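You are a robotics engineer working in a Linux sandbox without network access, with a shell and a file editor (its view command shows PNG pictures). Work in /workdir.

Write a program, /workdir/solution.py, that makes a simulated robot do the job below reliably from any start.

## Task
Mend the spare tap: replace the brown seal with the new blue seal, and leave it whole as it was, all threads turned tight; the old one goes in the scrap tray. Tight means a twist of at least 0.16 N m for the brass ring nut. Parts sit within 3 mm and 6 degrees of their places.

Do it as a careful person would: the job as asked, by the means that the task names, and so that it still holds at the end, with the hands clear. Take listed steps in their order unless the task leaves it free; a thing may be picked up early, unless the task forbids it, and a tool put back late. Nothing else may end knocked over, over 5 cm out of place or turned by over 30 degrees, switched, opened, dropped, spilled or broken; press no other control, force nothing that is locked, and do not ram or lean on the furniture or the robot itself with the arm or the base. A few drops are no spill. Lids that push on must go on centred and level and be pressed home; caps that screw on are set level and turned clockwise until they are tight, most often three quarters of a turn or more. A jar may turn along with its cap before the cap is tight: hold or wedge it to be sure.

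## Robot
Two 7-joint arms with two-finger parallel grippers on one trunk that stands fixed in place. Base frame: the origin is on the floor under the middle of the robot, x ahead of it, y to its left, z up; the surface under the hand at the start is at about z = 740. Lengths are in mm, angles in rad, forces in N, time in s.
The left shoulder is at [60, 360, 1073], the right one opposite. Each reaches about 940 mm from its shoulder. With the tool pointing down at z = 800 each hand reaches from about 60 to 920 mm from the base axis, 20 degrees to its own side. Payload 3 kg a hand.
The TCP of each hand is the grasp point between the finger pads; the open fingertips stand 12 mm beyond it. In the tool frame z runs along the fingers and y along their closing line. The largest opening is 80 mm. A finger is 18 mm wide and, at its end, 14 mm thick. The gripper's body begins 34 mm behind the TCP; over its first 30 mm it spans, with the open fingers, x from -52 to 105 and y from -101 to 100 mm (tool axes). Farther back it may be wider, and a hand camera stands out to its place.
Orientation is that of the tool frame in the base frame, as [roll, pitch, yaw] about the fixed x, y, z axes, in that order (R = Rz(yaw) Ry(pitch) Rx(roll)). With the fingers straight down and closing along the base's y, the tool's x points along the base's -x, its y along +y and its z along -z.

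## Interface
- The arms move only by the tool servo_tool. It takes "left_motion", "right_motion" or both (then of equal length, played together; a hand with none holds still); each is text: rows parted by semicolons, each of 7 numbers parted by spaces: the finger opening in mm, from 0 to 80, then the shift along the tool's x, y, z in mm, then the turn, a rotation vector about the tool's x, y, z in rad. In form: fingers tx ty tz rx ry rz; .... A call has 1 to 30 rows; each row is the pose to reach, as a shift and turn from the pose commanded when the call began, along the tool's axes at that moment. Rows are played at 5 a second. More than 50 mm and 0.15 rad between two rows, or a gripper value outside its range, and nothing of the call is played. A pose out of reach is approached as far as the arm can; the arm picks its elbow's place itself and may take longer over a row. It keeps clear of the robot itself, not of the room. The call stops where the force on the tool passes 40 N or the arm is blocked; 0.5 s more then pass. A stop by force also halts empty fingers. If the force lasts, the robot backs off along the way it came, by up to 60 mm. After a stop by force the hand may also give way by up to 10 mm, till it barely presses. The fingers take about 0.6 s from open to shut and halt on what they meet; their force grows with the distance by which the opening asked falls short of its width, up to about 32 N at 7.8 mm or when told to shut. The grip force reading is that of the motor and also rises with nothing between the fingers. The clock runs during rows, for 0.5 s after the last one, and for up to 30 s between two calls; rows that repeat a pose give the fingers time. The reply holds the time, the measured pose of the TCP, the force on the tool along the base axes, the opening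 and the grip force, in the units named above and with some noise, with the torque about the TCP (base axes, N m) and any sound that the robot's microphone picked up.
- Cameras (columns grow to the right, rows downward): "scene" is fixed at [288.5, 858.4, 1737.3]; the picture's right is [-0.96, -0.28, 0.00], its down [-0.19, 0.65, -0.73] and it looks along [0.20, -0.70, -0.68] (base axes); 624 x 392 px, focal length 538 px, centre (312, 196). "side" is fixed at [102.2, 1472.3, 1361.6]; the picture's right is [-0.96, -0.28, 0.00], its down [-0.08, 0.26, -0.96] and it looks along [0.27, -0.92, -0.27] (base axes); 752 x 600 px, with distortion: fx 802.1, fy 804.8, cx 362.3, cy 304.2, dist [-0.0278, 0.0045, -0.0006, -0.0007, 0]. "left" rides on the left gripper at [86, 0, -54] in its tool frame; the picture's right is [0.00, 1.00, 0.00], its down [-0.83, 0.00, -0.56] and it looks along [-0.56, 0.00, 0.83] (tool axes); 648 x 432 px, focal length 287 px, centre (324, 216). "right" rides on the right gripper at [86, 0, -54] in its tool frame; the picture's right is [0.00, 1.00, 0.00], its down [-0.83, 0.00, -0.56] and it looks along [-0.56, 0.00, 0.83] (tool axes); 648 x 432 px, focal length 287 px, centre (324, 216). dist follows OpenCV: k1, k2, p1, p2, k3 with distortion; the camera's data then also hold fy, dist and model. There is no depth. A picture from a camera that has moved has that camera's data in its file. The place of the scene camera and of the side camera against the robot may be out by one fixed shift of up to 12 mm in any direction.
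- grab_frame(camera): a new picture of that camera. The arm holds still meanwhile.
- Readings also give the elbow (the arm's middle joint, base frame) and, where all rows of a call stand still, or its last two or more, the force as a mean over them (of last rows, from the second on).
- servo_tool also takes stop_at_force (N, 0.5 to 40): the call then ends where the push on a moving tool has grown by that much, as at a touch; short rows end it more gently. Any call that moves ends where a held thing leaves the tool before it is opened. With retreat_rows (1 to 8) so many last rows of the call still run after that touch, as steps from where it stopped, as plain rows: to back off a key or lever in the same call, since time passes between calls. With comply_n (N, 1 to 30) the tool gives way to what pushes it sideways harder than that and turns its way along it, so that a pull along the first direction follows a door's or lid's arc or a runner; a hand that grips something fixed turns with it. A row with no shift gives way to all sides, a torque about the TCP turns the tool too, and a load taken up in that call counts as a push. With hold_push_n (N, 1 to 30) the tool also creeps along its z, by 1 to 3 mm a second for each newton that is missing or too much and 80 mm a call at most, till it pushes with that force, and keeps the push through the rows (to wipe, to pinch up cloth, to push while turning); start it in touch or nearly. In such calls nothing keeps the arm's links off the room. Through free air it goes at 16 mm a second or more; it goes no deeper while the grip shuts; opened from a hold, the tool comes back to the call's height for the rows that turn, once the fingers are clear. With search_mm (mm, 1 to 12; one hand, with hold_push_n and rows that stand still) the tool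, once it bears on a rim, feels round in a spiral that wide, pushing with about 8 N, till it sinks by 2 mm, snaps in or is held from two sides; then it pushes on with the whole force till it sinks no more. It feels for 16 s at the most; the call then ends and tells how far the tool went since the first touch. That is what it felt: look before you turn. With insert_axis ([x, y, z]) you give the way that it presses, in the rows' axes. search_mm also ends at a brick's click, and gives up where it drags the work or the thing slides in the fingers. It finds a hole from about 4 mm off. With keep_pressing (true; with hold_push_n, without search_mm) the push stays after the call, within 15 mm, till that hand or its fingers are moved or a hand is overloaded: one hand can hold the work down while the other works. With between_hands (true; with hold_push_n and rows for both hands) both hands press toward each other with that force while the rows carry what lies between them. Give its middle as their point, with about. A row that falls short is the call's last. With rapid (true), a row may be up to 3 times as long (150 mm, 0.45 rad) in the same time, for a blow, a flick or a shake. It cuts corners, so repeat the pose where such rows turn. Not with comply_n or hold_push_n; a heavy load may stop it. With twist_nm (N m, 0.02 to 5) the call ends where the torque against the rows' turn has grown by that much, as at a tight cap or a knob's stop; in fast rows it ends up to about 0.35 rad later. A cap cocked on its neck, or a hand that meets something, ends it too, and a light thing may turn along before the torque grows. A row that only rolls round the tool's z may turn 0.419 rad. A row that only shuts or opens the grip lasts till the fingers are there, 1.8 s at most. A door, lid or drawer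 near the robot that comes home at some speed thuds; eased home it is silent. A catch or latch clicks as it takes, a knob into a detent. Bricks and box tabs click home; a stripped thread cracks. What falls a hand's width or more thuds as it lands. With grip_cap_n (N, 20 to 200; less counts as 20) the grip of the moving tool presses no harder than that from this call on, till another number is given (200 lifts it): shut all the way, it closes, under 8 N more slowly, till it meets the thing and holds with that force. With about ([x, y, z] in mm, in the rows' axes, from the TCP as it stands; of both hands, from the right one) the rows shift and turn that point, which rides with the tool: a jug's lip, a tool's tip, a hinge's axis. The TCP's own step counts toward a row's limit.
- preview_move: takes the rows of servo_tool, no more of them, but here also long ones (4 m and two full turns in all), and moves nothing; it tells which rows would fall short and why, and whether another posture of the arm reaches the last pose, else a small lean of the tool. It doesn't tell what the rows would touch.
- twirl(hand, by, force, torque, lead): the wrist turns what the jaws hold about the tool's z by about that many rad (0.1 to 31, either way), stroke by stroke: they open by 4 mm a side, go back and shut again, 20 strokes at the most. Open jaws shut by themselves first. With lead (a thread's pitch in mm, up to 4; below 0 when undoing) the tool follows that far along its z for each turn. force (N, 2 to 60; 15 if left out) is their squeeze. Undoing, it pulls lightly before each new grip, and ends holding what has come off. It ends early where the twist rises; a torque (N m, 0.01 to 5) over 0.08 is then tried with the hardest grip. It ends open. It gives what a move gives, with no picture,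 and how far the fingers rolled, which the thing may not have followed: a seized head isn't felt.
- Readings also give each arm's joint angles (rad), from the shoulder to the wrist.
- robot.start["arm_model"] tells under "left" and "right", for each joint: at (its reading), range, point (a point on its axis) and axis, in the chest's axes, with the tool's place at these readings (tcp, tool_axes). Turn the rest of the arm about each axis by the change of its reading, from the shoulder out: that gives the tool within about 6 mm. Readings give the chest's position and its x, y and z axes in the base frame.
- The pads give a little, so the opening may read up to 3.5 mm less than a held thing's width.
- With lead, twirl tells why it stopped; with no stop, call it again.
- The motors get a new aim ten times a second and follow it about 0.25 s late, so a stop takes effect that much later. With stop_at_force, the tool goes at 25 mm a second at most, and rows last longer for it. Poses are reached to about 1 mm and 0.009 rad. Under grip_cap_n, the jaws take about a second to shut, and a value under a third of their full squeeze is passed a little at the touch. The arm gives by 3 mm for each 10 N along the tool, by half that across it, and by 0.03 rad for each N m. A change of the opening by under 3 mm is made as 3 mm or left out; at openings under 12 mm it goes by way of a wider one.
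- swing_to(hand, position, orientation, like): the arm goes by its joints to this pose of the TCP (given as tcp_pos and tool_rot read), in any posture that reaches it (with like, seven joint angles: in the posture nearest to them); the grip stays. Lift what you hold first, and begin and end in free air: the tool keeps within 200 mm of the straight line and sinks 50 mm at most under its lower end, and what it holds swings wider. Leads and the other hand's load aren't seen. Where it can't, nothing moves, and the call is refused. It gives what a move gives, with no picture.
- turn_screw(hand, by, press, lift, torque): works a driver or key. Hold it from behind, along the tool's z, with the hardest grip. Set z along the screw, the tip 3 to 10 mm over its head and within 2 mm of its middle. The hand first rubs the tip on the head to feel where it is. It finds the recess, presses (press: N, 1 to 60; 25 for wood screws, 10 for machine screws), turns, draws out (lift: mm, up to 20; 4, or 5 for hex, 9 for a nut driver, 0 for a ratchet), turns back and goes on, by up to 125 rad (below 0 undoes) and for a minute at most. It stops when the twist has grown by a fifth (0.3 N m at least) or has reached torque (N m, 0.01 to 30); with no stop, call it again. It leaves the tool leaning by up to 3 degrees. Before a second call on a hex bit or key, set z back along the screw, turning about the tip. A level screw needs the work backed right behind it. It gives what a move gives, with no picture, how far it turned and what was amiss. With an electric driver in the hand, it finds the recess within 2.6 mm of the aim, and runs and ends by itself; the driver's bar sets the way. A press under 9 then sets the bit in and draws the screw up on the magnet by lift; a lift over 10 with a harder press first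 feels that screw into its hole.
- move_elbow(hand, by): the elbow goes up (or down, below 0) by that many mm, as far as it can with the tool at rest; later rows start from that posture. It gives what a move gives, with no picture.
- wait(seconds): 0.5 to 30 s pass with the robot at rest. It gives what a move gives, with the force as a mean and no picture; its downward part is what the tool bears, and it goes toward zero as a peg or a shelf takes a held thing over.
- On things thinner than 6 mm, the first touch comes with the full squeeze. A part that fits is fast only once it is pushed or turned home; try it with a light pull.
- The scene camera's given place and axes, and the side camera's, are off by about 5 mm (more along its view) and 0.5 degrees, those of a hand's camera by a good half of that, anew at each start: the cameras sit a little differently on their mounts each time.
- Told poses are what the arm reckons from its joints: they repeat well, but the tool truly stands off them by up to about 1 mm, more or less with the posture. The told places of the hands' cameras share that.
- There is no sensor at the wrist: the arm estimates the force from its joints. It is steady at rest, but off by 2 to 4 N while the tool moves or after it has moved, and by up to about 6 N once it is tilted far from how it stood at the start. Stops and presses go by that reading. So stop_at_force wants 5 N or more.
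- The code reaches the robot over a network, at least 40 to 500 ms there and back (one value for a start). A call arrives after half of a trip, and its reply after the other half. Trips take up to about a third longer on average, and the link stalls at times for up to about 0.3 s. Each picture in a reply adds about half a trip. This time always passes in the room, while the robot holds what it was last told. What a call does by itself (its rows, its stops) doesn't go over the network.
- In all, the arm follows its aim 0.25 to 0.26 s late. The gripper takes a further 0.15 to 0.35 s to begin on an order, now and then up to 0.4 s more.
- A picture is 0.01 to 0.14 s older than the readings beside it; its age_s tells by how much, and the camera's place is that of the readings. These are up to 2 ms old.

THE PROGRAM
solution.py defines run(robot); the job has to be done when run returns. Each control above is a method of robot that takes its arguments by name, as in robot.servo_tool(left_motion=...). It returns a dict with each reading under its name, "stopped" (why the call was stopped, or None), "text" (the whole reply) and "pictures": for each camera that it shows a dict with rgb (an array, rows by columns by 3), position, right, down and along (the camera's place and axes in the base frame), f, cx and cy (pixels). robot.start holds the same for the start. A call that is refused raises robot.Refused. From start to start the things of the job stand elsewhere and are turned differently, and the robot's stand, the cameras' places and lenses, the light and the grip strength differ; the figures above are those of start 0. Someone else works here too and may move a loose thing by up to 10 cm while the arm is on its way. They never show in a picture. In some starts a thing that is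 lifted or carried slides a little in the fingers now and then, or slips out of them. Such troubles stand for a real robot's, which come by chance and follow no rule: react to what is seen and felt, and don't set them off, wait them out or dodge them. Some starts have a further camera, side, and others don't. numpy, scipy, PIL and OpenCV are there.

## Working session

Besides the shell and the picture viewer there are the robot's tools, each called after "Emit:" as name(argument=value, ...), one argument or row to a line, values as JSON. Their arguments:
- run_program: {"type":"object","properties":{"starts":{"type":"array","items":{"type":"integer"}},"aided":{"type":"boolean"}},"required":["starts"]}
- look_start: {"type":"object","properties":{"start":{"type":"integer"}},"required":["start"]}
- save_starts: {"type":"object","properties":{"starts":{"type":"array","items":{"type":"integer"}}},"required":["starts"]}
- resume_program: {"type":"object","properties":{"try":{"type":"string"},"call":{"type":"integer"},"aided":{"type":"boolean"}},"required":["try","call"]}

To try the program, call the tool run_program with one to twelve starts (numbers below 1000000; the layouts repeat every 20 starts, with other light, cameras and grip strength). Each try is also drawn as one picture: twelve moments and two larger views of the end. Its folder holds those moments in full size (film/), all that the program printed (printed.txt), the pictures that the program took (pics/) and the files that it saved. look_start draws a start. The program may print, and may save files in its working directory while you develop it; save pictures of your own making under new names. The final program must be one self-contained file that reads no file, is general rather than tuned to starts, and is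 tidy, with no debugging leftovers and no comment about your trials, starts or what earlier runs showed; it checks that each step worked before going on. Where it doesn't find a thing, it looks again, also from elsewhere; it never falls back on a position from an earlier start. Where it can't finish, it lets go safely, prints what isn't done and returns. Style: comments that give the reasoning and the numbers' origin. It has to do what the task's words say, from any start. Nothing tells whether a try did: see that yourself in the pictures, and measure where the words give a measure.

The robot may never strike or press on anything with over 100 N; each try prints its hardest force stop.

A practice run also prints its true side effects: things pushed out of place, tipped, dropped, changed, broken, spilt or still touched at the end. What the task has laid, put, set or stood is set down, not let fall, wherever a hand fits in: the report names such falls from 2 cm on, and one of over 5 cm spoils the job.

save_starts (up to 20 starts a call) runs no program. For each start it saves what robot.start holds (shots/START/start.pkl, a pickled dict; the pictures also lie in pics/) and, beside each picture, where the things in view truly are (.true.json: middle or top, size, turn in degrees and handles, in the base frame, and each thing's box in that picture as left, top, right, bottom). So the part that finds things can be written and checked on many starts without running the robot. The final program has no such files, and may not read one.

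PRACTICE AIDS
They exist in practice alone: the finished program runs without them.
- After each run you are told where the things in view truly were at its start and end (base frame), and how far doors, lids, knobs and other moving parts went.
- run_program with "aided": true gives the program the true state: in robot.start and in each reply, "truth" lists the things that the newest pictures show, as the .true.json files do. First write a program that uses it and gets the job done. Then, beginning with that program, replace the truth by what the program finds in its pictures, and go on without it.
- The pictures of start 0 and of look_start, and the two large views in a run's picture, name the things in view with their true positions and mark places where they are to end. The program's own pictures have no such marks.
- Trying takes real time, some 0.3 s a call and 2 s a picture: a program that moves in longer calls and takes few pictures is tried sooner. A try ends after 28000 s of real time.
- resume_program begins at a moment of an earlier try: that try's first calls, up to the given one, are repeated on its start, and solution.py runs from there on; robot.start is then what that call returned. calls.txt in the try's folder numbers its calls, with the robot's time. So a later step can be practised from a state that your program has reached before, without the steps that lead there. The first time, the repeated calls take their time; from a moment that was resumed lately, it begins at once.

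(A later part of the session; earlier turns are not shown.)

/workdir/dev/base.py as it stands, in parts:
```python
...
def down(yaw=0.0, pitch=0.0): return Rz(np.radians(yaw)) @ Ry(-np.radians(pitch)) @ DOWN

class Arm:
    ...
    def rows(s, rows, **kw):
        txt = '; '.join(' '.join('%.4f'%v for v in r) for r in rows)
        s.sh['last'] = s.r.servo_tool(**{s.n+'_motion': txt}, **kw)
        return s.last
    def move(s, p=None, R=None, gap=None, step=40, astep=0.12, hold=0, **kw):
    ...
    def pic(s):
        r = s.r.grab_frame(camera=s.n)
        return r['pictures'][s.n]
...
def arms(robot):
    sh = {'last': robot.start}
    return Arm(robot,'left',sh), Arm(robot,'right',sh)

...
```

Emit:
run_program(
  starts=[0],
  aided=true,
)

```text
start 0: the program ran to its end; ended at 58 s after 39 calls; force stops 0; side effects: none; picture: runs/014_start0/film.png
truly, at the start (base frame, mm): foot gasket middle [685.0, 0.0, 777.0], turned -90.0 degrees; foot flange middle [685.0, 0.0, 785.0], turned -90.0 degrees; blue seal middle [459.0, 18.0, 756.0], turned -104.0 degrees; swivel spout middle [621.0, 45.0, 839.0], turned 145.0 degrees; slip ring middle [685.0, 1.0, 840.0], turned -90.0 degrees; dome cover middle [685.0, 0.0, 856.0], turned -90.0 degrees; chrome handle middle [685.0, -37.0, 887.0], turned -90.0 degrees; brown seal middle [685.0, 0.0, 795.0], turned -90.0 degrees; scrap top [680.0, 161.0, 744.0], turned 17.0 degrees; ring rest middle [476.0, 86.0, 746.0], turned -104.0 degrees; scrap tray middle [680.0, 161.0, 751.0], turned 17.0 degrees; blue knob middle [575.0, 490.0, 753.0], turned -90.0 degrees; swan neck spout middle [675.0, 480.0, 810.0], turned -90.0 degrees; clear housing middle [565.0, 580.0, 804.0], turned -90.0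 degrees
truly, at the end (base frame, mm): foot gasket middle [685.0, 0.0, 777.0], turned -90.0 degrees; foot flange middle [685.0, 0.0, 785.0], turned -90.0 degrees; blue seal middle [459.0, 18.0, 756.0], turned -104.0 degrees; swivel spout middle [621.0, 45.0, 839.0], turned 145.0 degrees; slip ring middle [685.0, 1.0, 840.0], turned -90.0 degrees; dome cover middle [685.0, 0.0, 856.0], turned -90.0 degrees; chrome handle middle [685.0, -37.0, 887.0], turned -90.0 degrees; brown seal middle [685.0, 0.0, 795.0], turned -90.0 degrees; scrap top [680.0, 161.0, 744.0], turned 17.0 degrees; ring rest middle [476.0, 86.0, 746.0], turned -104.0 degrees; scrap tray middle [680.0, 161.0, 751.0], turned 17.0 degrees; leaflet middle [929.0, 0.0, 873.0], turned -90.0 degrees; blue knob middle [575.0, 490.0, 753.0], turned -90.0 degrees; swan neck spout middle [675.0, 480.0, 810.0], turned -90.0 degrees; clear housing middle [565.0, 580.0, 804.0], turned -90.0 degrees
0.8, -1.3] 12.2
d [0.3 0.  0. ] e [0.3 0.2 0.1] [ 0.    1.59 -3.2 ] F [-0.1, 1.0, -1.3] 13.2
d [0.  0.3 0. ] e [ 0.3 -0.1  0.2] [ 0.    1.59 -3.2 ] F [-0.1, 0.9, -1.2] 14.2
d [0.  0.3 0. ] e [ 0.3 -0.4  0.2] [ 0.    1.59 -3.2 ] F [-0.1, 0.9, -1.2] 15.2
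d [0.  0.3 0. ] e [ 0.3 -0.7  0.2] [ 0.    1.59 -3.2 ] F [-0.1, 0.9, -1.2] 16.2
d [0.  0.3 0. ] e [-0.1 -0.2  0.2] [ 0.    1.59 -3.2 ] F [-0.1, 0.8, -1.3] 17.2
d [0.  0.3 0. ] e [-0.1 -0.5  0.2] [ 0.    1.59 -3.2 ] F [-0.1, 0.8, -1.4] 18.1
d [0.  0.3 0. ] e [-0.1 -0.9  0.2] [ 0.    1.59 -3.2 ] F [-0.1, 0.7, -1.4] 19.1
d [ 0.  0. -2.] e [-0.1 -0.7  0. ] [ 0.    1.59 -3.2 ] F [0.1, 0.7, -0.7] 20.2
d [ 0.  0. -2.] e [-0.2 -0.6  0.1] [ 0.    1.59 -3.2 ] F [0.1, 1.3, -0.7] 21.2
d [ 0.  0. -2.] e [ 0.  -0.7 -0.1] [ 0.    1.59 -3.2 ] F [0.4, 1.0, -0.3] 22.2
d [ 0.  0. -2.] e [-0.1 -0.7 -0.2] [-2.    1.6  -3.21] F [0.5, 1.0, -0.1] 23.2
d [ 0.  0. -2.] e [-0.4 -0.8 -0.1] [-2.    1.6  -3.21] F [0.3, 1.4, 0.0] 24.2
d [ 0.  0. -2.] e [-0.1 -0.7  0. ] [ 0.    1.59 -3.2 ] F [0.8, 1.5, 0.5] 25.2
d [  0.   0. -10.] e [ 0.4 -0.7 -0.1] [-2.    1.6  -3.21] F [0.4, 1.5, 0.6] 27.1
d [  0.   0. -10.] e [-0.3 -0.4 -0.5] [-2.    1.6  -3.21] F [-0.6, 1.4, 1.2] 28.8
d [  0.   0. -10.] e [ 0.2 -0.4 -0.1] [-2.    1.6  -3.21] F [-0.3, 0.3, 0.8] 30.6
d [  0.   0. -10.] e [ 0.3 -0.2 -0.7] [-1.99  3.6  -3.21] F [-0.7, 0.5, 1.4] 32.4
d [ 0.  0. 10.] e [ 0.3 -0.2  0.1] [ 0.    1.59 -3.2 ] F [0.1, 0.7, 0.2] 34.2
d [ 0.  0. 10.] e [ 0.2 -0.6 -0.2] [ 0.    1.59 -3.2 ] F [-0.5, 1.8, -0.3] 36.1
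d [ 0.  0. 10.] e [-0.1 -0.5 -0.4] [ 0.    1.59 -3.2 ] F [0.2, 1.5, -0.5] 37.9
d [ 0.  0. 10.] e [ 0.2 -0.6 -0.1] [ 0.    1.59 -3.2 ] F [-0.5, 2.7, -0.9] 39.7
d [  0.   0. -10.] e [ 0.3 -0.5 -0.5] [-2.    1.6  -3.21] F [0.5, 1.7, 1.0] 41.5
d [  0.   0. -10.] e [ 0.4 -0.5  0.3] [ 0.    1.59 -3.2 ] F [0.4, 2.3, 1.1] 43.3
d [  0.   0. -10.] e [ 0.2 -0.7 -0.5] [-2.    1.6  -3.21] F [-0.6, 1.4, 0.7] 45.1
d [  0.   0. -10.] e [ 0.4  0.1 -0.1] [-2.    1.6  -3.21] F [-0.6, 1.6, 0.7] 47.0
d [48.2 48.2 72. ] e [-0.1 -0.5  0.4] [-3.53 -2.1  -3.6 ] F [-0.1, -0.2, 1.0] 48.8
d [-50. -50. -60.] e [-0.3 -0.1  0.2] [ 2.   -4.59  1.79] F [-0.2, 0.7, 1.1] 50.6
d [50. 50. 60.] e [-0.5 -0.2 -0.3] [-5.26  4.88 -0.61] F [1.1, 0.1, -1.0] 52.4
d [-50. -50. -60.] e [-0.5 -0.1 -0.2] [ 3.   -3.59 -0.21] F [0.6, 1.5, 1.1] 54.2
d [50. 50. 60.] e [-0.5 -0.4  0.1] [-3.39  0.13 -3.6 ] F [0.3, 1.4, -0.7] 56.0
d [-50. -50. -60.] e [-0.3 -0.3  0.4] [ 2.01 -5.59  3.79] F [0.0, 1.1, 0.7] 57.8
```

```bash
cd /workdir; head -22 runs/014_start0/printed.txt
```

```text
d [   8.1  109.1 -108.3] e [ 0.2 -0.3  0.4] [-2.    1.59 -0.21] F [0.1, 0.9, -1.2] 3.5
d [0. 0. 0.] e [ 0.1 -0.4  0.2] [ 0.    1.59 -3.2 ] F [0.3, 1.0, -1.6] 4.5
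d [0. 0. 0.] e [ 0.1 -0.4  0.2] [ 0.    1.59 -3.2 ] F [0.2, 0.9, -1.6] 7.1
d [0.3 0.  0. ] e [-0.2 -0.4  0.2] [ 0.    1.59 -3.2 ] F [0.3, 0.9, -1.7] 8.1
d [0.3 0.  0. ] e [ 0.5 -0.2  0.2] [ 0.    1.59 -3.2 ] F [-0.2, 0.8, -1.3] 9.2
d [0.3 0.  0. ] e [ 0.3 -0.2  0.2] [ 0.    1.59 -3.2 ] F [-0.1, 0.9, -1.4] 10.2
d [0.3 0.  0. ] e [ 0.  -0.2  0.2] [ 0.    1.59 -3.2 ] F [-0.2, 0.8, -1.4] 11.2
d [0.3 0.  0. ] e [-0.3 -0.2  0.2] [ 0.    1.59 -3.2 ] F [-0.2, 0.8, -1.3] 12.2
d [0.3 0.  0. ] e [0.3 0.2 0.1] [ 0.    1.59 -3.2 ] F [-0.1, 1.0, -1.3] 13.2
d [0.  0.3 0. ] e [ 0.3 -0.1  0.2] [ 0.    1.59 -3.2 ] F [-0.1, 0.9, -1.2] 14.2
d [0.  0.3 0. ] e [ 0.3 -0.4  0.2] [ 0.    1.59 -3.2 ] F [-0.1, 0.9, -1.2] 15.2
d [0.  0.3 0. ] e [ 0.3 -0.7  0.2] [ 0.    1.59 -3.2 ] F [-0.1, 0.9, -1.2] 16.2
d [0.  0.3 0. ] e [-0.1 -0.2  0.2] [ 0.    1.59 -3.2 ] F [-0.1, 0.8, -1.3] 17.2
d [0.  0.3 0. ] e [-0.1 -0.5  0.2] [ 0.    1.59 -3.2 ] F [-0.1, 0.8, -1.4] 18.1
d [0.  0.3 0. ] e [-0.1 -0.9  0.2] [ 0.    1.59 -3.2 ] F [-0.1, 0.7, -1.4] 19.1
d [ 0.  0. -2.] e [-0.1 -0.7  0. ] [ 0.    1.59 -3.2 ] F [0.1, 0.7, -0.7] 20.2
d [ 0.  0. -2.] e [-0.2 -0.6  0.1] [ 0.    1.59 -3.2 ] F [0.1, 1.3, -0.7] 21.2
d [ 0.  0. -2.] e [ 0.  -0.7 -0.1] [ 0.    1.59 -3.2 ] F [0.4, 1.0, -0.3] 22.2
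d [ 0.  0. -2.] e [-0.1 -0.7 -0.2] [-2.    1.6  -3.21] F [0.5, 1.0, -0.1] 23.2
d [ 0.  0. -2.] e [-0.4 -0.8 -0.1] [-2.    1.6  -3.21] F [0.3, 1.4, 0.0] 24.2
d [ 0.  0. -2.] e [-0.1 -0.7  0. ] [ 0.    1.59 -3.2 ] F [0.8, 1.5, 0.5] 25.2
d [  0.   0. -10.] e [ 0.4 -0.7 -0.1] [-2.    1.6  -3.21] F [0.4, 1.5, 0.6] 27.1
```

```bash
cd /workdir; cat > dev/e14.py <<'EOF'
def run(robot):
    np.set_printoptions(precision=2, suppress=True, linewidth=200)
    L, R = arms(robot); R.gap=80
    R.move([685,0,1000],down(90)); R.move([685,0,930],down(90))
    ref=None
    for k in range(12):
        r=R.rows([[80,0,0.25,0,0,0,0]]*2)
        p=R.pic(); g=cv2.cvtColor(p['rgb'],cv2.COLOR_RGB2GRAY).astype(np.float32)[240:300,290:360]
        if ref is None: ref=g
        M=np.eye(2,3,dtype=np.float32); cv2.findTransformECC(ref,g,M,cv2.MOTION_TRANSLATION)
        d=np.array([685,0,897.])-p['position']; z=d@p['along']
        print(k, R.p, p['position'], 'pred', np.array([d@p['right'],d@p['down']])/z*p['f'], 'seen', M[:,2])
EOF
cat dev/base.py dev/e14.py > solution.py
```

```text
(no output)
```

Emit:
run_program(
  starts=[0],
  aided=true,
)

```text
start 0: the program ran to its end; ended at 25 s after 26 calls; force stops 0; side effects: none; picture: runs/015_start0/film.png
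truly, at the start (base frame, mm): foot gasket middle [685.0, 0.0, 777.0], turned -90.0 degrees; foot flange middle [685.0, 0.0, 785.0], turned -90.0 degrees; blue seal middle [459.0, 18.0, 756.0], turned -104.0 degrees; swivel spout middle [621.0, 45.0, 839.0], turned 145.0 degrees; slip ring middle [685.0, 1.0, 840.0], turned -90.0 degrees; dome cover middle [685.0, 0.0, 856.0], turned -90.0 degrees; chrome handle middle [685.0, -37.0, 887.0], turned -90.0 degrees; brown seal middle [685.0, 0.0, 795.0], turned -90.0 degrees; scrap top [680.0, 161.0, 744.0], turned 17.0 degrees; ring rest middle [476.0, 86.0, 746.0], turned -104.0 degrees; scrap tray middle [680.0, 161.0, 751.0], turned 17.0 degrees; blue knob middle [575.0, 490.0, 753.0], turned -90.0 degrees; swan neck spout middle [675.0, 480.0, 810.0], turned -90.0 degrees; clear housing middle [565.0, 580.0, 804.0], turned -90.0 degrees
truly, at the end (base frame, mm): foot gasket middle [685.0, 0.0, 777.0], turned -90.0 degrees; foot flange middle [685.0, 0.0, 785.0], turned -90.0 degrees; blue seal middle [459.0, 18.0, 756.0], turned -104.0 degrees; swivel spout middle [621.0, 45.0, 839.0], turned 145.0 degrees; slip ring middle [685.0, 1.0, 840.0], turned -90.0 degrees; dome cover middle [685.0, 0.0, 856.0], turned -90.0 degrees; chrome handle middle [685.0, -37.0, 887.0], turned -90.0 degrees; brown seal middle [685.0, 0.0, 795.0], turned -90.0 degrees; scrap top [680.0, 161.0, 744.0], turned 17.0 degrees; scrap tray middle [680.0, 161.0, 751.0], turned 17.0 degrees; leaflet middle [929.0, 0.0, 873.0], turned -90.0 degrees; ring rest middle [476.0, 86.0, 746.0], turned -104.0 degrees; blue knob middle [575.0, 490.0, 753.0], turned -90.0 degrees; swan neck spout middle [675.0, 480.0, 810.0], turned -90.0 degrees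; clear housing middle [565.0, 580.0, 804.0], turned -90.0 degrees
0 [684.5  -0.5 930.4] [683.5 -87.3 984.4] pred [-2.62 56.14] seen [ 0. -0.]
1 [684.5  -0.5 930.4] [683.5 -87.3 984.4] pred [-2.62 56.14] seen [0.01 0.07]
2 [684.5  -0.5 930.4] [683.5 -87.3 984.4] pred [-2.62 56.14] seen [0.   0.05]
3 [684.5  -0.5 930.4] [683.5 -87.3 984.4] pred [-2.62 56.14] seen [-0.    0.04]
4 [683.8  -0.5 930.1] [683.  -87.3 984.3] pred [-3.75 56.31] seen [-1.58  0.31]
5 [683.8  -0.6 930. ] [682.9 -87.2 984.3] pred [-4.01 56.14] seen [-1.61  0.26]
6 [683.8  -0.6 930. ] [682.9 -87.2 984.3] pred [-4.01 56.14] seen [-1.59  0.23]
7 [683.1  -0.7 930.1] [681.9 -87.4 984.3] pred [-6.45 56.49] seen [-4.02  0.7 ]
8 [683.   -0.7 930. ] [681.9 -87.4 984.3] pred [-6.47 56.49] seen [-4.03  0.72]
9 [683.   -0.7 930. ] [681.9 -87.4 984.3] pred [-6.45 56.49] seen [-4.02  0.72]
10 [683.   -0.7 930. ] [681.9 -87.4 984.3] pred [-6.45 56.49] seen [-4.04  0.72]
11 [683.   -0.7 930. ] [681.9 -87.4 984.3] pred [-6.47 56.49] seen [-4.08  0.73]
```

```bash
cd /workdir; cat > dev/base.py <<'EOF'
import numpy as np, cv2, time, pickle
from scipy.spatial.transform import Rotation as Rot
np.set_printoptions(precision=2, suppress=True, linewidth=200)
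DOWN = np.diag([-1.0, 1.0, -1.0])
def Rz(a): return Rot.from_rotvec([0,0,a]).as_matrix()
def Ry(a): return Rot.from_rotvec([0,a,0]).as_matrix()
def Rx(a): return Rot.from_rotvec([a,0,0]).as_matrix()
def down(yaw=0.0, pitch=0.0): return Rz(np.radians(yaw)) @ Ry(-np.radians(pitch)) @ DOWN
def uv(a): return np.array([np.cos(np.radians(a)),np.sin(np.radians(a)),0])
class Arm:
    def __init__(s, robot, name, shared):
        s.r, s.n, s.sh = robot, name, shared
        s.gap = s.sh['last'][name+'_finger_gap']; s.sync()
    def sync(s): s.pc, s.Rc = s.p, s.R
    @property
    def last(s): return s.sh['last']
    @property
    def p(s): return np.array(s.last[s.n+'_tcp_pos'], float)
    @property
    def R(s): return Rot.from_euler('xyz', s.last[s.n+'_tool_rot']).as_matrix()
    def show(s, tag=''):
        l = s.last; n = s.n
        print(tag, 't=%.1f'%l['time'], l[n+'_tcp_pos'], l[n+'_tool_rot'], 'F', l[n+'_force'], 'T', l[n+'_torque'], 'gap', l[n+'_finger_gap'], l[n+'_finger_force'], 'stop', (l['stopped'] or '')[:110], extra(l))
    def rows(s, rows, **kw):
        txt = '; '.join(' '.join('%.4f'%v for v in r) for r in rows)
        s.sh['last'] = s.r.servo_tool(**{s.n+'_motion': txt}, **kw)
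        if s.last['stopped'] or 'hold_push_n' in kw or 'comply_n' in kw: s.sync()
        else:
            r=np.array(rows[-1],float); s.pc = s.pc+s.Rc@r[1:4]; s.Rc = s.Rc@Rot.from_rotvec(r[4:]).as_matrix()
            e = s.p-s.pc
            if np.linalg.norm(e)<1.3:
                s.pc = s.pc+0.25*e; s.Rc = Rot.from_rotvec(0.25*Rot.from_matrix(s.R@s.Rc.T).as_rotvec()).as_matrix()@s.Rc
        return s.last
    def move(s, p=None, R=None, gap=None, step=40, astep=0.12, hold=0, **kw):
        if gap is not None: s.gap = gap
        pp = s.pc if p is None else np.array(p, float)
        RR = s.Rc if R is None else R
        while True:
            p0, R0 = s.pc, s.Rc
            d = R0.T @ (pp-p0); w = Rot.from_matrix(R0.T@RR).as_rotvec()
            n = int(max(1, np.ceil(np.linalg.norm(d)/step), np.ceil(np.linalg.norm(w)/astep)))
            m = min(n, 30-hold)
            rows = [[s.gap, *(d*k/n), *(w*k/n)] for k in range(1, m+1)]
            rows += [rows[-1]]*hold
            r = s.rows(rows, **kw)
            if m == n or r['stopped']: return r
    def rel(s, d, **kw): return s.move(s.pc+np.array(d, float), **kw)
    def pic(s):
        r = s.r.grab_frame(camera=s.n)
        return r['pictures'][s.n]
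    def look(s, target, dist, yaw, elev):
        R = down(yaw, 55.8-elev)
        along = R @ np.array([-0.562,0,0.827])
        cam = np.array(target, float) - along*dist
        return s.move(cam - R @ np.array([86,0,-54.0]), R)
def extra(r): return [l for l in r['text'].split('\n') if not l.startswith(('left_','right_','chest','time','stopped','right joints','left joints'))]
def arms(robot):
    sh = {'last': robot.start}
    return Arm(robot,'left',sh), Arm(robot,'right',sh)
def things(r):
    t = r.get('truth') or []
    if isinstance(t, dict): t = t.get('things', t)
    return t
def truth(r, *names):
    for x in things(r):
        if not names or any(n in x['name'] for n in names):
            print('   T', x['name'], x.get('centre', x.get('top')), x.get('yaw'), x.get('tilt'), x.get('foot_top_z'))
def tr(r,name):
    for x in things(r):
        if name in x['name']: return (x.get('centre', x.get('top')), x.get('yaw'), x.get('tilt'))
EOF
cat > dev/e15.py <<'EOF'
def run(robot):
    L, R = arms(robot); R.gap=0
    name, z0, z1 = NAME
    RR=down(round(np.degrees(np.arctan2(-R.R[1,0],-R.R[0,0])))); g=np.array([685,0,0.])
    for off in [(0,0),(1,0),(-1,0),(0,1),(0,-1),(2,0),(-2,0),(0,2),(0,-2),(3,0),(0,3)]:
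        o=np.array([*off,0.])
        R.move(g+o+[0,0,z0+5], RR); R.move(g+o+[0,0,z0], RR)
        p0=R.p
        r=R.move(g+o+[0,0,z1], RR, step=2, stop_at_force=7)
        print(off, (p0-g).round(1), (R.p-g).round(1), r['right_force'], bool(r['stopped']), tr(r,name), extra(r))
        R.move([*R.pc[:2],z0], step=5)
EOF
(cat dev/base.py dev/e15.py; echo "NAME=('handle',908,884)") > solution.py
```

```text
(no output)
```

Emit:
resume_program(
  try="003_start0",
  call=22,
  aided=true,
)

```text
start 0: the program ran to its end; ended at 102 s after 44 calls; force stops 0; side effects: mt handle is still touched; picture: runs/016_start0/film.png
truly, at the start (base frame, mm): foot gasket middle [685.0, 0.0, 777.0], turned -90.0 degrees; foot flange middle [685.0, 0.0, 785.0], turned -90.0 degrees; blue seal middle [459.0, 18.0, 756.0], turned -104.0 degrees; swivel spout middle [621.0, 45.0, 839.0], turned 145.0 degrees; slip ring middle [685.0, 1.0, 840.0], turned -90.0 degrees; dome cover middle [685.0, 0.0, 856.0], turned -90.0 degrees; chrome handle middle [685.0, -37.0, 887.0], turned -90.0 degrees; brown seal middle [685.0, 0.0, 795.0], turned -90.0 degrees; scrap top [680.0, 161.0, 744.0], turned 17.0 degrees; ring rest middle [476.0, 86.0, 746.0], turned -104.0 degrees; scrap tray middle [680.0, 161.0, 751.0], turned 17.0 degrees; blue knob middle [575.0, 490.0, 753.0], turned -90.0 degrees; swan neck spout middle [675.0, 480.0, 810.0], turned -90.0 degrees; clear housing middle [565.0, 580.0, 804.0], turned -90.0 degrees
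truly, at the end (base frame, mm): foot gasket middle [685.0, 0.0, 777.0], turned -90.0 degrees; foot flange middle [685.0, 0.0, 785.0], turned -90.0 degrees; blue seal middle [459.0, 18.0, 756.0], turned -104.0 degrees; swivel spout middle [620.0, 45.0, 839.0], turned 145.0 degrees; slip ring middle [685.0, 1.0, 840.0], turned -90.0 degrees; valve cartridge middle [685.0, 1.0, 853.0], turned -96.0 degrees; dome cover middle [685.0, 0.0, 856.0], turned -90.0 degrees; chrome handle middle [685.0, -34.0, 907.0], turned -90.0 degrees; brown seal middle [685.0, 0.0, 795.0], turned -90.0 degrees; scrap top [680.0, 161.0, 744.0], turned 17.0 degrees; scrap tray middle [680.0, 161.0, 751.0], turned 17.0 degrees; leaflet middle [929.0, 0.0, 873.0], turned -90.0 degrees; ring rest middle [476.0, 86.0, 746.0], turned -104.0 degrees; swan neck spout middle [675.0, 480.0, 810.0], turned -90.0 degrees; blue knob middle [575.0, 490.0, 753.0], turned -90.0 degrees; clear housing middle [665.0, 580.0, 804.0], turned -90.0 degrees
(0, 0) [  0.6  -0.  908.1] [  0.7   0.3 889.1] [0.6, 1.0, 1.9] True ([686.0, -37.0, 888.0], -90.0, 1) []
(1, 0) [  0.9   0.1 907.7] [  1.    0.1 889. ] [-0.2, 0.3, 1.2] True ([686.0, -37.0, 888.0], -90.0, 0) []
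(-1, 0) [ -1.3  -0.3 907.3] [ -0.1   0.  888.9] [0.2, 1.5, 1.2] True ([685.0, -37.0, 888.0], -90.0, 0) []
(0, 1) [ -0.9   1.1 907.6] [  0.    0.8 888.9] [-0.2, 1.0, 0.8] True ([685.0, -36.0, 888.0], -90.0, 0) []
(0, -1) [ -0.4  -0.6 908.5] [  0.2  -1.  889.2] [0.2, 1.0, 1.8] True ([685.0, -38.0, 888.0], -90.0, 0) []
(2, 0) [  1.7  -0.2 908.5] [  1.4   0.4 900.1] [-0.9, 0.5, 0.6] True ([686.0, -37.0, 899.0], -90.0, 0) []
(-2, 0) [ -1.3  -0.6 907.8] [ -0.8   0.1 889.1] [4.6, 2.0, 0.8] True ([684.0, -37.0, 888.0], -90.0, 0) []
(0, 2) [ -0.8   1.7 908. ] [ -0.3   1.5 899.9] [0.0, 1.2, -0.5] True ([685.0, -35.0, 899.0], -90.0, 0) []
(0, -2) [ -0.7  -2.2 908.2] [  0.2  -1.1 889. ] [-0.1, 0.5, 1.0] True ([685.0, -38.0, 888.0], -90.0, 0) []
(3, 0) [  2.6  -0.5 908.4] [  3.   -0.1 901.7] [1.1, 0.2, 1.2] True ([688.0, -37.0, 901.0], -90.0, 1) []
(0, 3) [  0.   3. 908.] [  0.    3.2 901.8] [0.3, 1.7, 1.7] True ([685.0, -34.0, 901.0], -90.0, 0) []
```

```bash
cd /workdir; (cat dev/base.py dev/e15.py; echo "NAME=('dome',882,856)") > solution.py
```

```text
(no output)
```

Emit:
resume_program(
  try="004_start0",
  call=42,
  aided=true,
)

```text
start 0: the program ran to its end; ended at 131 s after 44 calls; force stops 0; side effects: mt dome is still touched; picture: runs/017_start0/film.png
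truly, at the start (base frame, mm): foot gasket middle [685.0, 0.0, 777.0], turned -90.0 degrees; foot flange middle [685.0, 0.0, 785.0], turned -90.0 degrees; blue seal middle [459.0, 18.0, 756.0], turned -104.0 degrees; swivel spout middle [621.0, 45.0, 839.0], turned 145.0 degrees; slip ring middle [685.0, 1.0, 840.0], turned -90.0 degrees; dome cover middle [685.0, 0.0, 856.0], turned -90.0 degrees; chrome handle middle [685.0, -37.0, 887.0], turned -90.0 degrees; brown seal middle [685.0, 0.0, 795.0], turned -90.0 degrees; scrap top [680.0, 161.0, 744.0], turned 17.0 degrees; ring rest middle [476.0, 86.0, 746.0], turned -104.0 degrees; scrap tray middle [680.0, 161.0, 751.0], turned 17.0 degrees; blue knob middle [575.0, 490.0, 753.0], turned -90.0 degrees; swan neck spout middle [675.0, 480.0, 810.0], turned -90.0 degrees; clear housing middle [565.0, 580.0, 804.0], turned -90.0 degrees
truly, at the end (base frame, mm): foot gasket middle [685.0, 0.0, 777.0], turned -90.0 degrees; foot flange middle [685.0, 0.0, 785.0], turned -90.0 degrees; blue seal middle [459.0, 18.0, 756.0], turned -104.0 degrees; swivel spout middle [620.0, 45.0, 839.0], turned 145.0 degrees; slip ring middle [685.0, 1.0, 839.0], turned -90.0 degrees; valve cartridge middle [685.0, 0.0, 853.0], turned -90.0 degrees; brass ring nut middle [685.0, 0.0, 852.0], turned -90.0 degrees; dome cover middle [685.0, 3.0, 878.0], turned -91.0 degrees; chrome handle middle [480.0, -287.0, 758.0], turned -90.0 degrees; brown seal middle [685.0, 0.0, 795.0], turned -90.0 degrees; scrap top [680.0, 161.0, 744.0], turned 17.0 degrees; scrap tray middle [680.0, 161.0, 751.0], turned 17.0 degrees; leaflet middle [929.0, 0.0, 873.0], turned -90.0 degrees; ring rest middle [476.0, 86.0, 746.0], turned -104.0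 degrees; swan neck spout middle [675.0, 480.0, 810.0], turned -90.0 degrees; blue knob middle [575.0, 490.0, 753.0], turned -90.0 degrees
(0, 0) [  0.3  -0.3 881.6] [  0.5   0.3 860.9] [-0.2, 0.9, 1.1] True ([685.0, 0.0, 857.0], -90.0, 0) []
(1, 0) [  0.3  -0.  881.6] [  0.3   0.2 861.2] [-0.3, 1.3, 0.8] True ([685.0, 0.0, 857.0], -90.0, 0) []
(-1, 0) [ -0.4  -0.5 881.8] [  0.3   0.1 860.9] [-0.2, 1.0, 1.7] True ([685.0, 0.0, 857.0], -90.0, 0) []
(0, 1) [ -0.6   0.7 881.8] [  0.1   0.4 860.9] [-0.4, -0.5, 1.2] True ([685.0, 1.0, 857.0], -90.0, 0) []
(0, -1) [ -0.8  -0.8 882.1] [  0.4   0.  860.7] [0.8, 0.8, 1.5] True ([685.0, 0.0, 857.0], -90.0, 0) []
(2, 0) [  1.8  -0.7 881.6] [  1.2   0.2 876.1] [-0.1, 1.1, 0.7] True ([686.0, 0.0, 872.0], -90.0, 0) []
(-2, 0) [ -1.5   0.2 881.9] [ -0.5   0.1 860.7] [1.6, -0.5, 6.7] False ([684.0, 0.0, 857.0], -91.0, 0) []
(0, 2) [  0.    1.7 882.3] [  0.1   1.7 874.9] [0.3, 1.6, 0.6] True ([685.0, 2.0, 871.0], -90.0, 4) []
(0, -2) [ -0.3  -1.6 882.3] [  0.7  -1.6 875.8] [0.9, 1.3, 0.4] True ([685.0, -2.0, 872.0], -90.0, 2) []
(3, 0) [  2.5   0.3 882.1] [  2.6   0.1 876.6] [0.1, 1.0, 1.1] True ([687.0, 0.0, 873.0], -90.0, 0) []
(0, 3) [  0.    2.6 882.2] [  0.    3.2 876. ] [-0.1, 1.0, 0.5] True ([685.0, 3.0, 872.0], -91.0, 2) []
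```

```bash
cd /workdir; (cat dev/base.py dev/e15.py; echo "NAME=('nut',876,858)") > solution.py
```

```text
(no output)
```

Emit:
resume_program(
  try="007_start0",
  call=63,
  aided=true,
)

```text
start 0: the program ran to its end; ended at 254 s after 44 calls; force stops 0; side effects: mt nut is still touched; picture: runs/018_start0/film.png
truly, at the start (base frame, mm): foot gasket middle [685.0, 0.0, 777.0], turned -90.0 degrees; foot flange middle [685.0, 0.0, 785.0], turned -90.0 degrees; blue seal middle [459.0, 18.0, 756.0], turned -104.0 degrees; swivel spout middle [621.0, 45.0, 839.0], turned 145.0 degrees; slip ring middle [685.0, 1.0, 840.0], turned -90.0 degrees; dome cover middle [685.0, 0.0, 856.0], turned -90.0 degrees; chrome handle middle [685.0, -37.0, 887.0], turned -90.0 degrees; brown seal middle [685.0, 0.0, 795.0], turned -90.0 degrees; scrap top [680.0, 161.0, 744.0], turned 17.0 degrees; ring rest middle [476.0, 86.0, 746.0], turned -104.0 degrees; scrap tray middle [680.0, 161.0, 751.0], turned 17.0 degrees; blue knob middle [575.0, 490.0, 753.0], turned -90.0 degrees; swan neck spout middle [675.0, 480.0, 810.0], turned -90.0 degrees; clear housing middle [565.0, 580.0, 804.0], turned -90.0 degrees
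truly, at the end (base frame, mm): foot gasket middle [685.0, 0.0, 777.0], turned -90.0 degrees; foot flange middle [685.0, 0.0, 785.0], turned -90.0 degrees; blue seal middle [459.0, 18.0, 756.0], turned -104.0 degrees; swivel spout middle [619.0, 44.0, 838.0], turned 146.0 degrees; slip ring middle [685.0, 1.0, 840.0], turned -80.0 degrees; valve cartridge middle [685.0, 0.0, 853.0], turned -90.0 degrees; brass ring nut middle [685.0, 3.0, 867.0], turned -130.0 degrees; dome cover middle [559.0, -329.0, 752.0], turned -90.0 degrees; chrome handle middle [480.0, -287.0, 758.0], turned -90.0 degrees; brown seal middle [685.0, 0.0, 795.0], turned -90.0 degrees; scrap top [680.0, 161.0, 744.0], turned 17.0 degrees; scrap tray middle [680.0, 161.0, 751.0], turned 17.0 degrees; leaflet middle [929.0, 0.0, 873.0], turned -90.0 degrees; ring rest middle [476.0, 86.0, 746.0], turned -104.0 degrees; swan neck spout middle [675.0, 480.0, 810.0], turned -90.0 degrees; blue knob middle [575.0, 490.0, 753.0], turned -90.0 degrees
(0, 0) [ -0.3   0.4 875.9] [  0.1   0.4 864.8] [0.0, 0.7, 0.5] True ([685.0, 0.0, 857.0], -131.0, 0) []
(1, 0) [  0.7  -0.6 876.3] [  0.1   0.3 865. ] [0.1, 1.5, 0.7] True ([685.0, 0.0, 857.0], -130.0, 0) []
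(-1, 0) [ -0.3  -0.5 876.1] [  0.2  -0.  865.3] [1.8, 0.5, 1.4] True ([685.0, 0.0, 857.0], -131.0, 0) []
(0, 1) [ -0.6   0.8 876. ] [  0.2   0.  865.5] [0.5, -0.2, 0.0] True ([685.0, 0.0, 857.0], -130.0, 0) []
(0, -1) [  0.1  -0.1 876. ] [  0.    0.  865.6] [1.7, 1.2, 1.3] True ([685.0, 0.0, 857.0], -131.0, 0) []
(2, 0) [  1.7  -0.4 876.4] [  0.9   0.2 871.4] [-0.2, 0.7, 0.8] True ([686.0, 0.0, 862.0], -130.0, 0) []
(-2, 0) [ -1.5  -0.4 876.6] [  0.   -0.2 866.2] [5.1, 3.8, -1.0] True ([685.0, 0.0, 857.0], -131.0, 0) []
(0, 2) [ -1.7   2.2 876.9] [ -1.4   2.6 873.2] [1.3, -0.5, 1.4] True ([684.0, 3.0, 864.0], -130.0, 0) []
(0, -2) [  0.   -3.1 876.5] [  0.   -0.8 867.2] [0.6, 3.2, 0.4] True ([685.0, 0.0, 858.0], -130.0, 4) []
(3, 0) [  3.5  -1.  876. ] [  3.4  -0.7 872.8] [1.0, 0.7, 0.5] True ([688.0, 0.0, 863.0], -130.0, 0) []
(0, 3) [ -0.5   2.5 876.1] [  0.    2.9 871.3] [0.9, 1.3, 0.0] True ([685.0, 3.0, 862.0], -130.0, 5) []
```

```bash
cd /workdir; ls dev runs; cat > dev/e16.py <<'EOF'
def run(robot):
    L, R = arms(robot); R.gap=0
    name, z0, z1 = NAME
    RR=down(90); g=np.array([685,0,0.])
    R.move(g+[0,0,z0+5], RR); R.move(g+[0,0,z0], RR)
    r=R.move(g+[0,0,z1], RR, step=2, stop_at_force=7); R.show(); print(tr(r,name))
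    for k in range(9):
        r=R.rel([0,0,-1], hold=2); R.show('push'); print(tr(r,name))
    R.rel([0,0,9]); R.show()
    for k in range(5):
        r=R.rel([0,0,1], hold=2); R.show('pull'); print(tr(r,name))
EOF
(cat dev/base.py dev/e16.py; echo "NAME=('handle',908,884)") > solution.py
```

```text
dev:
base.py
cam.py
e1.py
e10.py
e11.py
e12.py
e13.py
e14.py
e15.py
e2.py
e3.py
e4.py
e5.py
e6.py
e7.py
e8.py
e9.py
kin.py
mont.py

runs:
002_start0
003_start0
004_start0
005_start0
006_start0
007_start0
008_start0
009_start0
010_start0
011_start0
012_start0
013_start0
014_start0
015_start0
016_start0
017_start0
018_start0
```

Emit:
resume_program(
  try="003_start0",
  call=22,
  aided=true,
)

```text
start 0: the program ran to its end; ended at 56 s after 18 calls; force stops 0; side effects: mt handle is still touched; picture: runs/019_start0/film.png
truly, at the start (base frame, mm): foot gasket middle [685.0, 0.0, 777.0], turned -90.0 degrees; foot flange middle [685.0, 0.0, 785.0], turned -90.0 degrees; blue seal middle [459.0, 18.0, 756.0], turned -104.0 degrees; swivel spout middle [621.0, 45.0, 839.0], turned 145.0 degrees; slip ring middle [685.0, 1.0, 840.0], turned -90.0 degrees; dome cover middle [685.0, 0.0, 856.0], turned -90.0 degrees; chrome handle middle [685.0, -37.0, 887.0], turned -90.0 degrees; brown seal middle [685.0, 0.0, 795.0], turned -90.0 degrees; scrap top [680.0, 161.0, 744.0], turned 17.0 degrees; ring rest middle [476.0, 86.0, 746.0], turned -104.0 degrees; scrap tray middle [680.0, 161.0, 751.0], turned 17.0 degrees; blue knob middle [575.0, 490.0, 753.0], turned -90.0 degrees; swan neck spout middle [675.0, 480.0, 810.0], turned -90.0 degrees; clear housing middle [565.0, 580.0, 804.0], turned -90.0 degrees
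truly, at the end (base frame, mm): foot gasket middle [685.0, 0.0, 777.0], turned -90.0 degrees; foot flange middle [685.0, 0.0, 785.0], turned -90.0 degrees; blue seal middle [459.0, 18.0, 756.0], turned -104.0 degrees; swivel spout middle [620.0, 45.0, 839.0], turned 145.0 degrees; slip ring middle [685.0, 1.0, 840.0], turned -90.0 degrees; valve cartridge middle [685.0, 0.0, 853.0], turned -90.0 degrees; dome cover middle [685.0, 0.0, 856.0], turned -90.0 degrees; chrome handle middle [685.0, -37.0, 893.0], turned -90.0 degrees; brown seal middle [685.0, 0.0, 795.0], turned -90.0 degrees; scrap top [680.0, 161.0, 744.0], turned 17.0 degrees; scrap tray middle [680.0, 161.0, 751.0], turned 17.0 degrees; leaflet middle [929.0, 0.0, 873.0], turned -90.0 degrees; ring rest middle [476.0, 86.0, 746.0], turned -104.0 degrees; swan neck spout middle [675.0, 480.0, 810.0], turned -90.0 degrees; blue knob middle [575.0, 490.0, 753.0], turned -90.0 degrees; clear housing middle [665.0, 580.0, 804.0], turned -90.0 degrees
9.0] [3.138, -0.002, -1.57] F [0.6, 1.2, 1.3] T [-0.14, -0.05, 0.17] gap 37.6 32.4 stop stopped in row 13 (right hand): the force on the tool changed by as much as was asked; the commanded pose now  []
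([686.0, -37.0, 888.0], -90.0, 0)
push t=36.8 [685.3, 0.1, 888.9] [3.138, -0.002, -1.57] F [0.0, 0.9, 3.0] T [-0.13, -0.1, 0.19] gap 37.6 32.1 stop  []
([685.0, -37.0, 888.0], -90.0, 0)
push t=38.2 [685.3, 0.1, 888.9] [3.14, -0.002, -1.572] F [-0.3, 0.7, 4.9] T [-0.15, -0.11, 0.18] gap 37.6 32.2 stop  []
([685.0, -37.0, 888.0], -90.0, 0)
push t=39.6 [685.5, 0.2, 888.8] [3.14, -0.002, -1.572] F [-0.7, 0.5, 6.5] T [-0.17, -0.08, 0.17] gap 37.6 32.2 stop  []
([686.0, -37.0, 888.0], -90.0, 0)
push t=41.0 [685.3, 0.2, 888.8] [-3.141, 0.0, -1.572] F [0.5, 0.8, 7.9] T [-0.13, -0.12, 0.21] gap 37.6 32.2 stop  []
([685.0, -37.0, 888.0], -90.0, 0)
push t=42.4 [685.6, 0.4, 888.7] [3.14, -0.002, -1.572] F [-1.4, 0.0, 9.8] T [-0.22, -0.08, 0.17] gap 37.6 32.3 stop  []
([686.0, -37.0, 888.0], -90.0, 0)
push t=44.0 [685.6, 0.4, 888.7] [-3.141, 0.0, -1.572] F [-0.3, 0.2, 11.1] T [-0.19, -0.13, 0.16] gap 37.6 32.1 stop  []
([686.0, -37.0, 888.0], -90.0, 0)
push t=45.4 [685.8, 0.3, 888.7] [-3.141, 0.002, -1.57] F [-0.7, 1.3, 12.5] T [-0.15, -0.09, 0.21] gap 37.6 31.9 stop  []
([686.0, -37.0, 888.0], -90.0, 0)
push t=46.8 [685.8, 0.5, 888.6] [-3.14, 0.0, -1.572] F [-1.3, -0.2, 14.4] T [-0.21, -0.1, 0.19] gap 37.6 31.7 stop  []
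([686.0, -37.0, 888.0], -90.0, 0)
push t=48.3 [685.9, 0.4, 888.6] [-3.141, 0.002, -1.57] F [-2.1, 0.5, 16.0] T [-0.18, -0.05, 0.21] gap 37.6 31.9 stop  []
([686.0, -37.0, 888.0], -90.0, 0)
 t=49.3 [685.1, -0.4, 889.1] [3.138, 0.0, -1.571] F [0.2, 2.1, 1.3] T [-0.1, -0.15, 0.16] gap 37.6 31.7 stop  []
pull t=50.7 [685.1, -0.4, 889.6] [3.138, 0.0, -1.571] F [0.0, 1.3, -0.8] T [-0.14, -0.14, 0.13] gap 37.6 31.5 stop  []
([685.0, -37.0, 889.0], -90.0, 0)
pull t=52.1 [685.3, -0.4, 890.3] [3.138, 0.0, -1.571] F [-0.1, 1.3, -1.2] T [-0.14, -0.12, 0.12] gap 37.6 31.5 stop  []
([685.0, -37.0, 890.0], -90.0, 0)
pull t=53.5 [685.2, -0.3, 891.5] [3.138, 0.0, -1.571] F [-0.3, 1.5, -1.7] T [-0.14, -0.12, 0.08] gap 37.6 32.7 stop  []
([685.0, -37.0, 891.0], -90.0, 0)
pull t=54.9 [685.2, -0.4, 893.0] [3.138, 0.0, -1.571] F [-0.7, 1.5, -1.9] T [-0.13, -0.15, 0.11] gap 37.6 31.9 stop  []
([685.0, -37.0, 892.0], -90.0, 0)
pull t=56.3 [685.2, -0.2, 893.6] [3.138, 0.0, -1.571] F [-0.5, 1.7, -2.0] T [-0.1, -0.12, 0.15] gap 37.6 32.1 stop  []
([685.0, -37.0, 893.0], -90.0, 0)
```

```bash
cd /workdir; cat > dev/e16.py <<'EOF'
def run(robot):
    L, R = arms(robot); R.gap=0
    name, z0, z1 = NAME
    RR=down(90); g=np.array([685,0,0.])
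    R.move(g+[0,0,z0+5], RR); R.move(g+[0,0,z0], RR)
    r=R.move(g+[0,0,z1], RR, step=2, stop_at_force=7)
    for f in (12,18,22,26,30):
        r=R.rows([[0,0,0,0,0,0,0]]*8, hold_push_n=f); R.show('push%d'%f); print(tr(r,name))
    R.move([*R.p[:2],R.p[2]+0.3], hold=2); R.show()
    for k in range(6):
        r=R.rel([0,0,1.5], hold=2); R.show('pull'); print(tr(r,name))
EOF
(cat dev/base.py dev/e16.py; echo "NAME=('handle',908,884)") > solution.py
```

```text
(no output)
```

Emit:
resume_program(
  try="003_start0",
  call=22,
  aided=true,
)

```text
start 0: the program ran to its end; ended at 58 s after 15 calls; force stops 0; side effects: mt handle is still touched; picture: runs/020_start0/film.png
truly, at the start (base frame, mm): foot gasket middle [685.0, 0.0, 777.0], turned -90.0 degrees; foot flange middle [685.0, 0.0, 785.0], turned -90.0 degrees; blue seal middle [459.0, 18.0, 756.0], turned -104.0 degrees; swivel spout middle [621.0, 45.0, 839.0], turned 145.0 degrees; slip ring middle [685.0, 1.0, 840.0], turned -90.0 degrees; dome cover middle [685.0, 0.0, 856.0], turned -90.0 degrees; chrome handle middle [685.0, -37.0, 887.0], turned -90.0 degrees; brown seal middle [685.0, 0.0, 795.0], turned -90.0 degrees; scrap top [680.0, 161.0, 744.0], turned 17.0 degrees; ring rest middle [476.0, 86.0, 746.0], turned -104.0 degrees; scrap tray middle [680.0, 161.0, 751.0], turned 17.0 degrees; blue knob middle [575.0, 490.0, 753.0], turned -90.0 degrees; swan neck spout middle [675.0, 480.0, 810.0], turned -90.0 degrees; clear housing middle [565.0, 580.0, 804.0], turned -90.0 degrees
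truly, at the end (base frame, mm): foot gasket middle [685.0, 0.0, 777.0], turned -90.0 degrees; foot flange middle [685.0, 0.0, 785.0], turned -90.0 degrees; blue seal middle [459.0, 18.0, 756.0], turned -104.0 degrees; swivel spout middle [620.0, 45.0, 839.0], turned 145.0 degrees; slip ring middle [685.0, 1.0, 840.0], turned -90.0 degrees; valve cartridge middle [686.0, 1.0, 853.0], turned -89.0 degrees; dome cover middle [685.0, 0.0, 856.0], turned -90.0 degrees; chrome handle middle [686.0, -36.0, 887.0], turned -89.0 degrees; brown seal middle [685.0, 0.0, 795.0], turned -90.0 degrees; scrap top [680.0, 161.0, 744.0], turned 17.0 degrees; scrap tray middle [680.0, 161.0, 751.0], turned 17.0 degrees; leaflet middle [929.0, 0.0, 873.0], turned -90.0 degrees; ring rest middle [476.0, 86.0, 746.0], turned -104.0 degrees; swan neck spout middle [675.0, 480.0, 810.0], turned -90.0 degrees; blue knob middle [575.0, 490.0, 753.0], turned -90.0 degrees; clear housing middle [665.0, 580.0, 804.0], turned -90.0 degrees
push12 t=37.8 [685.5, 0.3, 888.7] [-3.141, 0.0, -1.573] F [0.0, 0.5, 11.0] T [-0.2, -0.05, 0.2] gap 37.6 31.8 stop  []
([686.0, -37.0, 888.0], -90.0, 0)
push18 t=40.2 [685.9, 0.4, 888.6] [-3.141, 0.0, -1.571] F [-2.7, 0.0, 17.6] T [-0.2, 0.04, 0.18] gap 37.6 32.3 stop  []
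([686.0, -37.0, 888.0], -90.0, 0)
push22 t=42.6 [686.0, 0.5, 888.5] [-3.141, 0.001, -1.571] F [-4.3, -0.6, 20.9] T [-0.21, 0.07, 0.18] gap 37.6 31.9 stop  []
([686.0, -36.0, 888.0], -90.0, 0)
push26 t=45.0 [685.9, 0.7, 887.5] [-3.14, 0.001, -1.571] F [-5.7, -1.5, 24.4] T [-0.21, 0.11, 0.17] gap 37.6 32.3 stop  ['heard: snap']
([686.0, -37.0, 887.0], -90.0, 0)
push30 t=47.4 [686.0, 1.2, 884.1] [-3.14, 0.004, -1.571] F [-6.9, -0.9, 26.5] T [-0.24, 0.08, 0.07] gap 37.6 31.6 stop  []
([686.0, -36.0, 887.0], -89.0, 1)
 t=48.8 [685.9, 1.1, 884.1] [-3.138, 0.005, -1.571] F [-7.1, -1.1, 26.2] T [-0.23, 0.05, 0.06] gap 37.6 32.0 stop  []
pull t=50.3 [685.9, 1.1, 884.1] [-3.14, 0.004, -1.571] F [-6.6, -1.1, 23.9] T [-0.22, 0.02, 0.06] gap 37.6 31.9 stop  []
([686.0, -36.0, 887.0], -89.0, 0)
pull t=51.7 [685.9, 1.1, 884.1] [-3.14, 0.004, -1.571] F [-6.0, -0.8, 22.2] T [-0.22, 0.0, 0.07] gap 37.6 32.1 stop  []
([686.0, -36.0, 887.0], -89.0, 0)
pull t=53.1 [685.9, 1.1, 884.1] [-3.14, 0.004, -1.571] F [-4.6, 0.1, 18.8] T [-0.18, -0.02, 0.05] gap 37.6 32.3 stop  []
([686.0, -36.0, 887.0], -89.0, 0)
pull t=54.5 [685.9, 1.1, 884.1] [-3.14, 0.004, -1.571] F [-4.0, 0.6, 17.0] T [-0.17, -0.06, 0.06] gap 37.6 31.5 stop  []
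([686.0, -36.0, 887.0], -89.0, 0)
pull t=55.9 [685.9, 1.1, 884.1] [-3.14, 0.004, -1.571] F [-2.6, 1.3, 13.7] T [-0.15, -0.08, 0.07] gap 37.6 32.0 stop  []
([686.0, -36.0, 887.0], -89.0, 0)
pull t=57.3 [685.8, 1.1, 884.2] [-3.14, 0.004, -1.571] F [-2.0, 1.7, 11.9] T [-0.15, -0.11, 0.05] gap 37.6 32.3 stop  []
([686.0, -36.0, 887.0], -89.0, 0)
```

```bash
cd /workdir; cat runs/020_start0/printed.txt | head -12; (cat dev/base.py dev/e16.py; echo "NAME=('dome',882,856)") > solution.py
```

```text
push12 t=37.8 [685.5, 0.3, 888.7] [-3.141, 0.0, -1.573] F [0.0, 0.5, 11.0] T [-0.2, -0.05, 0.2] gap 37.6 31.8 stop  []
([686.0, -37.0, 888.0], -90.0, 0)
push18 t=40.2 [685.9, 0.4, 888.6] [-3.141, 0.0, -1.571] F [-2.7, 0.0, 17.6] T [-0.2, 0.04, 0.18] gap 37.6 32.3 stop  []
([686.0, -37.0, 888.0], -90.0, 0)
push22 t=42.6 [686.0, 0.5, 888.5] [-3.141, 0.001, -1.571] F [-4.3, -0.6, 20.9] T [-0.21, 0.07, 0.18] gap 37.6 31.9 stop  []
([686.0, -36.0, 888.0], -90.0, 0)
push26 t=45.0 [685.9, 0.7, 887.5] [-3.14, 0.001, -1.571] F [-5.7, -1.5, 24.4] T [-0.21, 0.11, 0.17] gap 37.6 32.3 stop  ['heard: snap']
([686.0, -37.0, 887.0], -90.0, 0)
push30 t=47.4 [686.0, 1.2, 884.1] [-3.14, 0.004, -1.571] F [-6.9, -0.9, 26.5] T [-0.24, 0.08, 0.07] gap 37.6 31.6 stop  []
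([686.0, -36.0, 887.0], -89.0, 1)
 t=48.8 [685.9, 1.1, 884.1] [-3.138, 0.005, -1.571] F [-7.1, -1.1, 26.2] T [-0.23, 0.05, 0.06] gap 37.6 32.0 stop  []
pull t=50.3 [685.9, 1.1, 884.1] [-3.14, 0.004, -1.571] F [-6.6, -1.1, 23.9] T [-0.22, 0.02, 0.06] gap 37.6 31.9 stop  []
```

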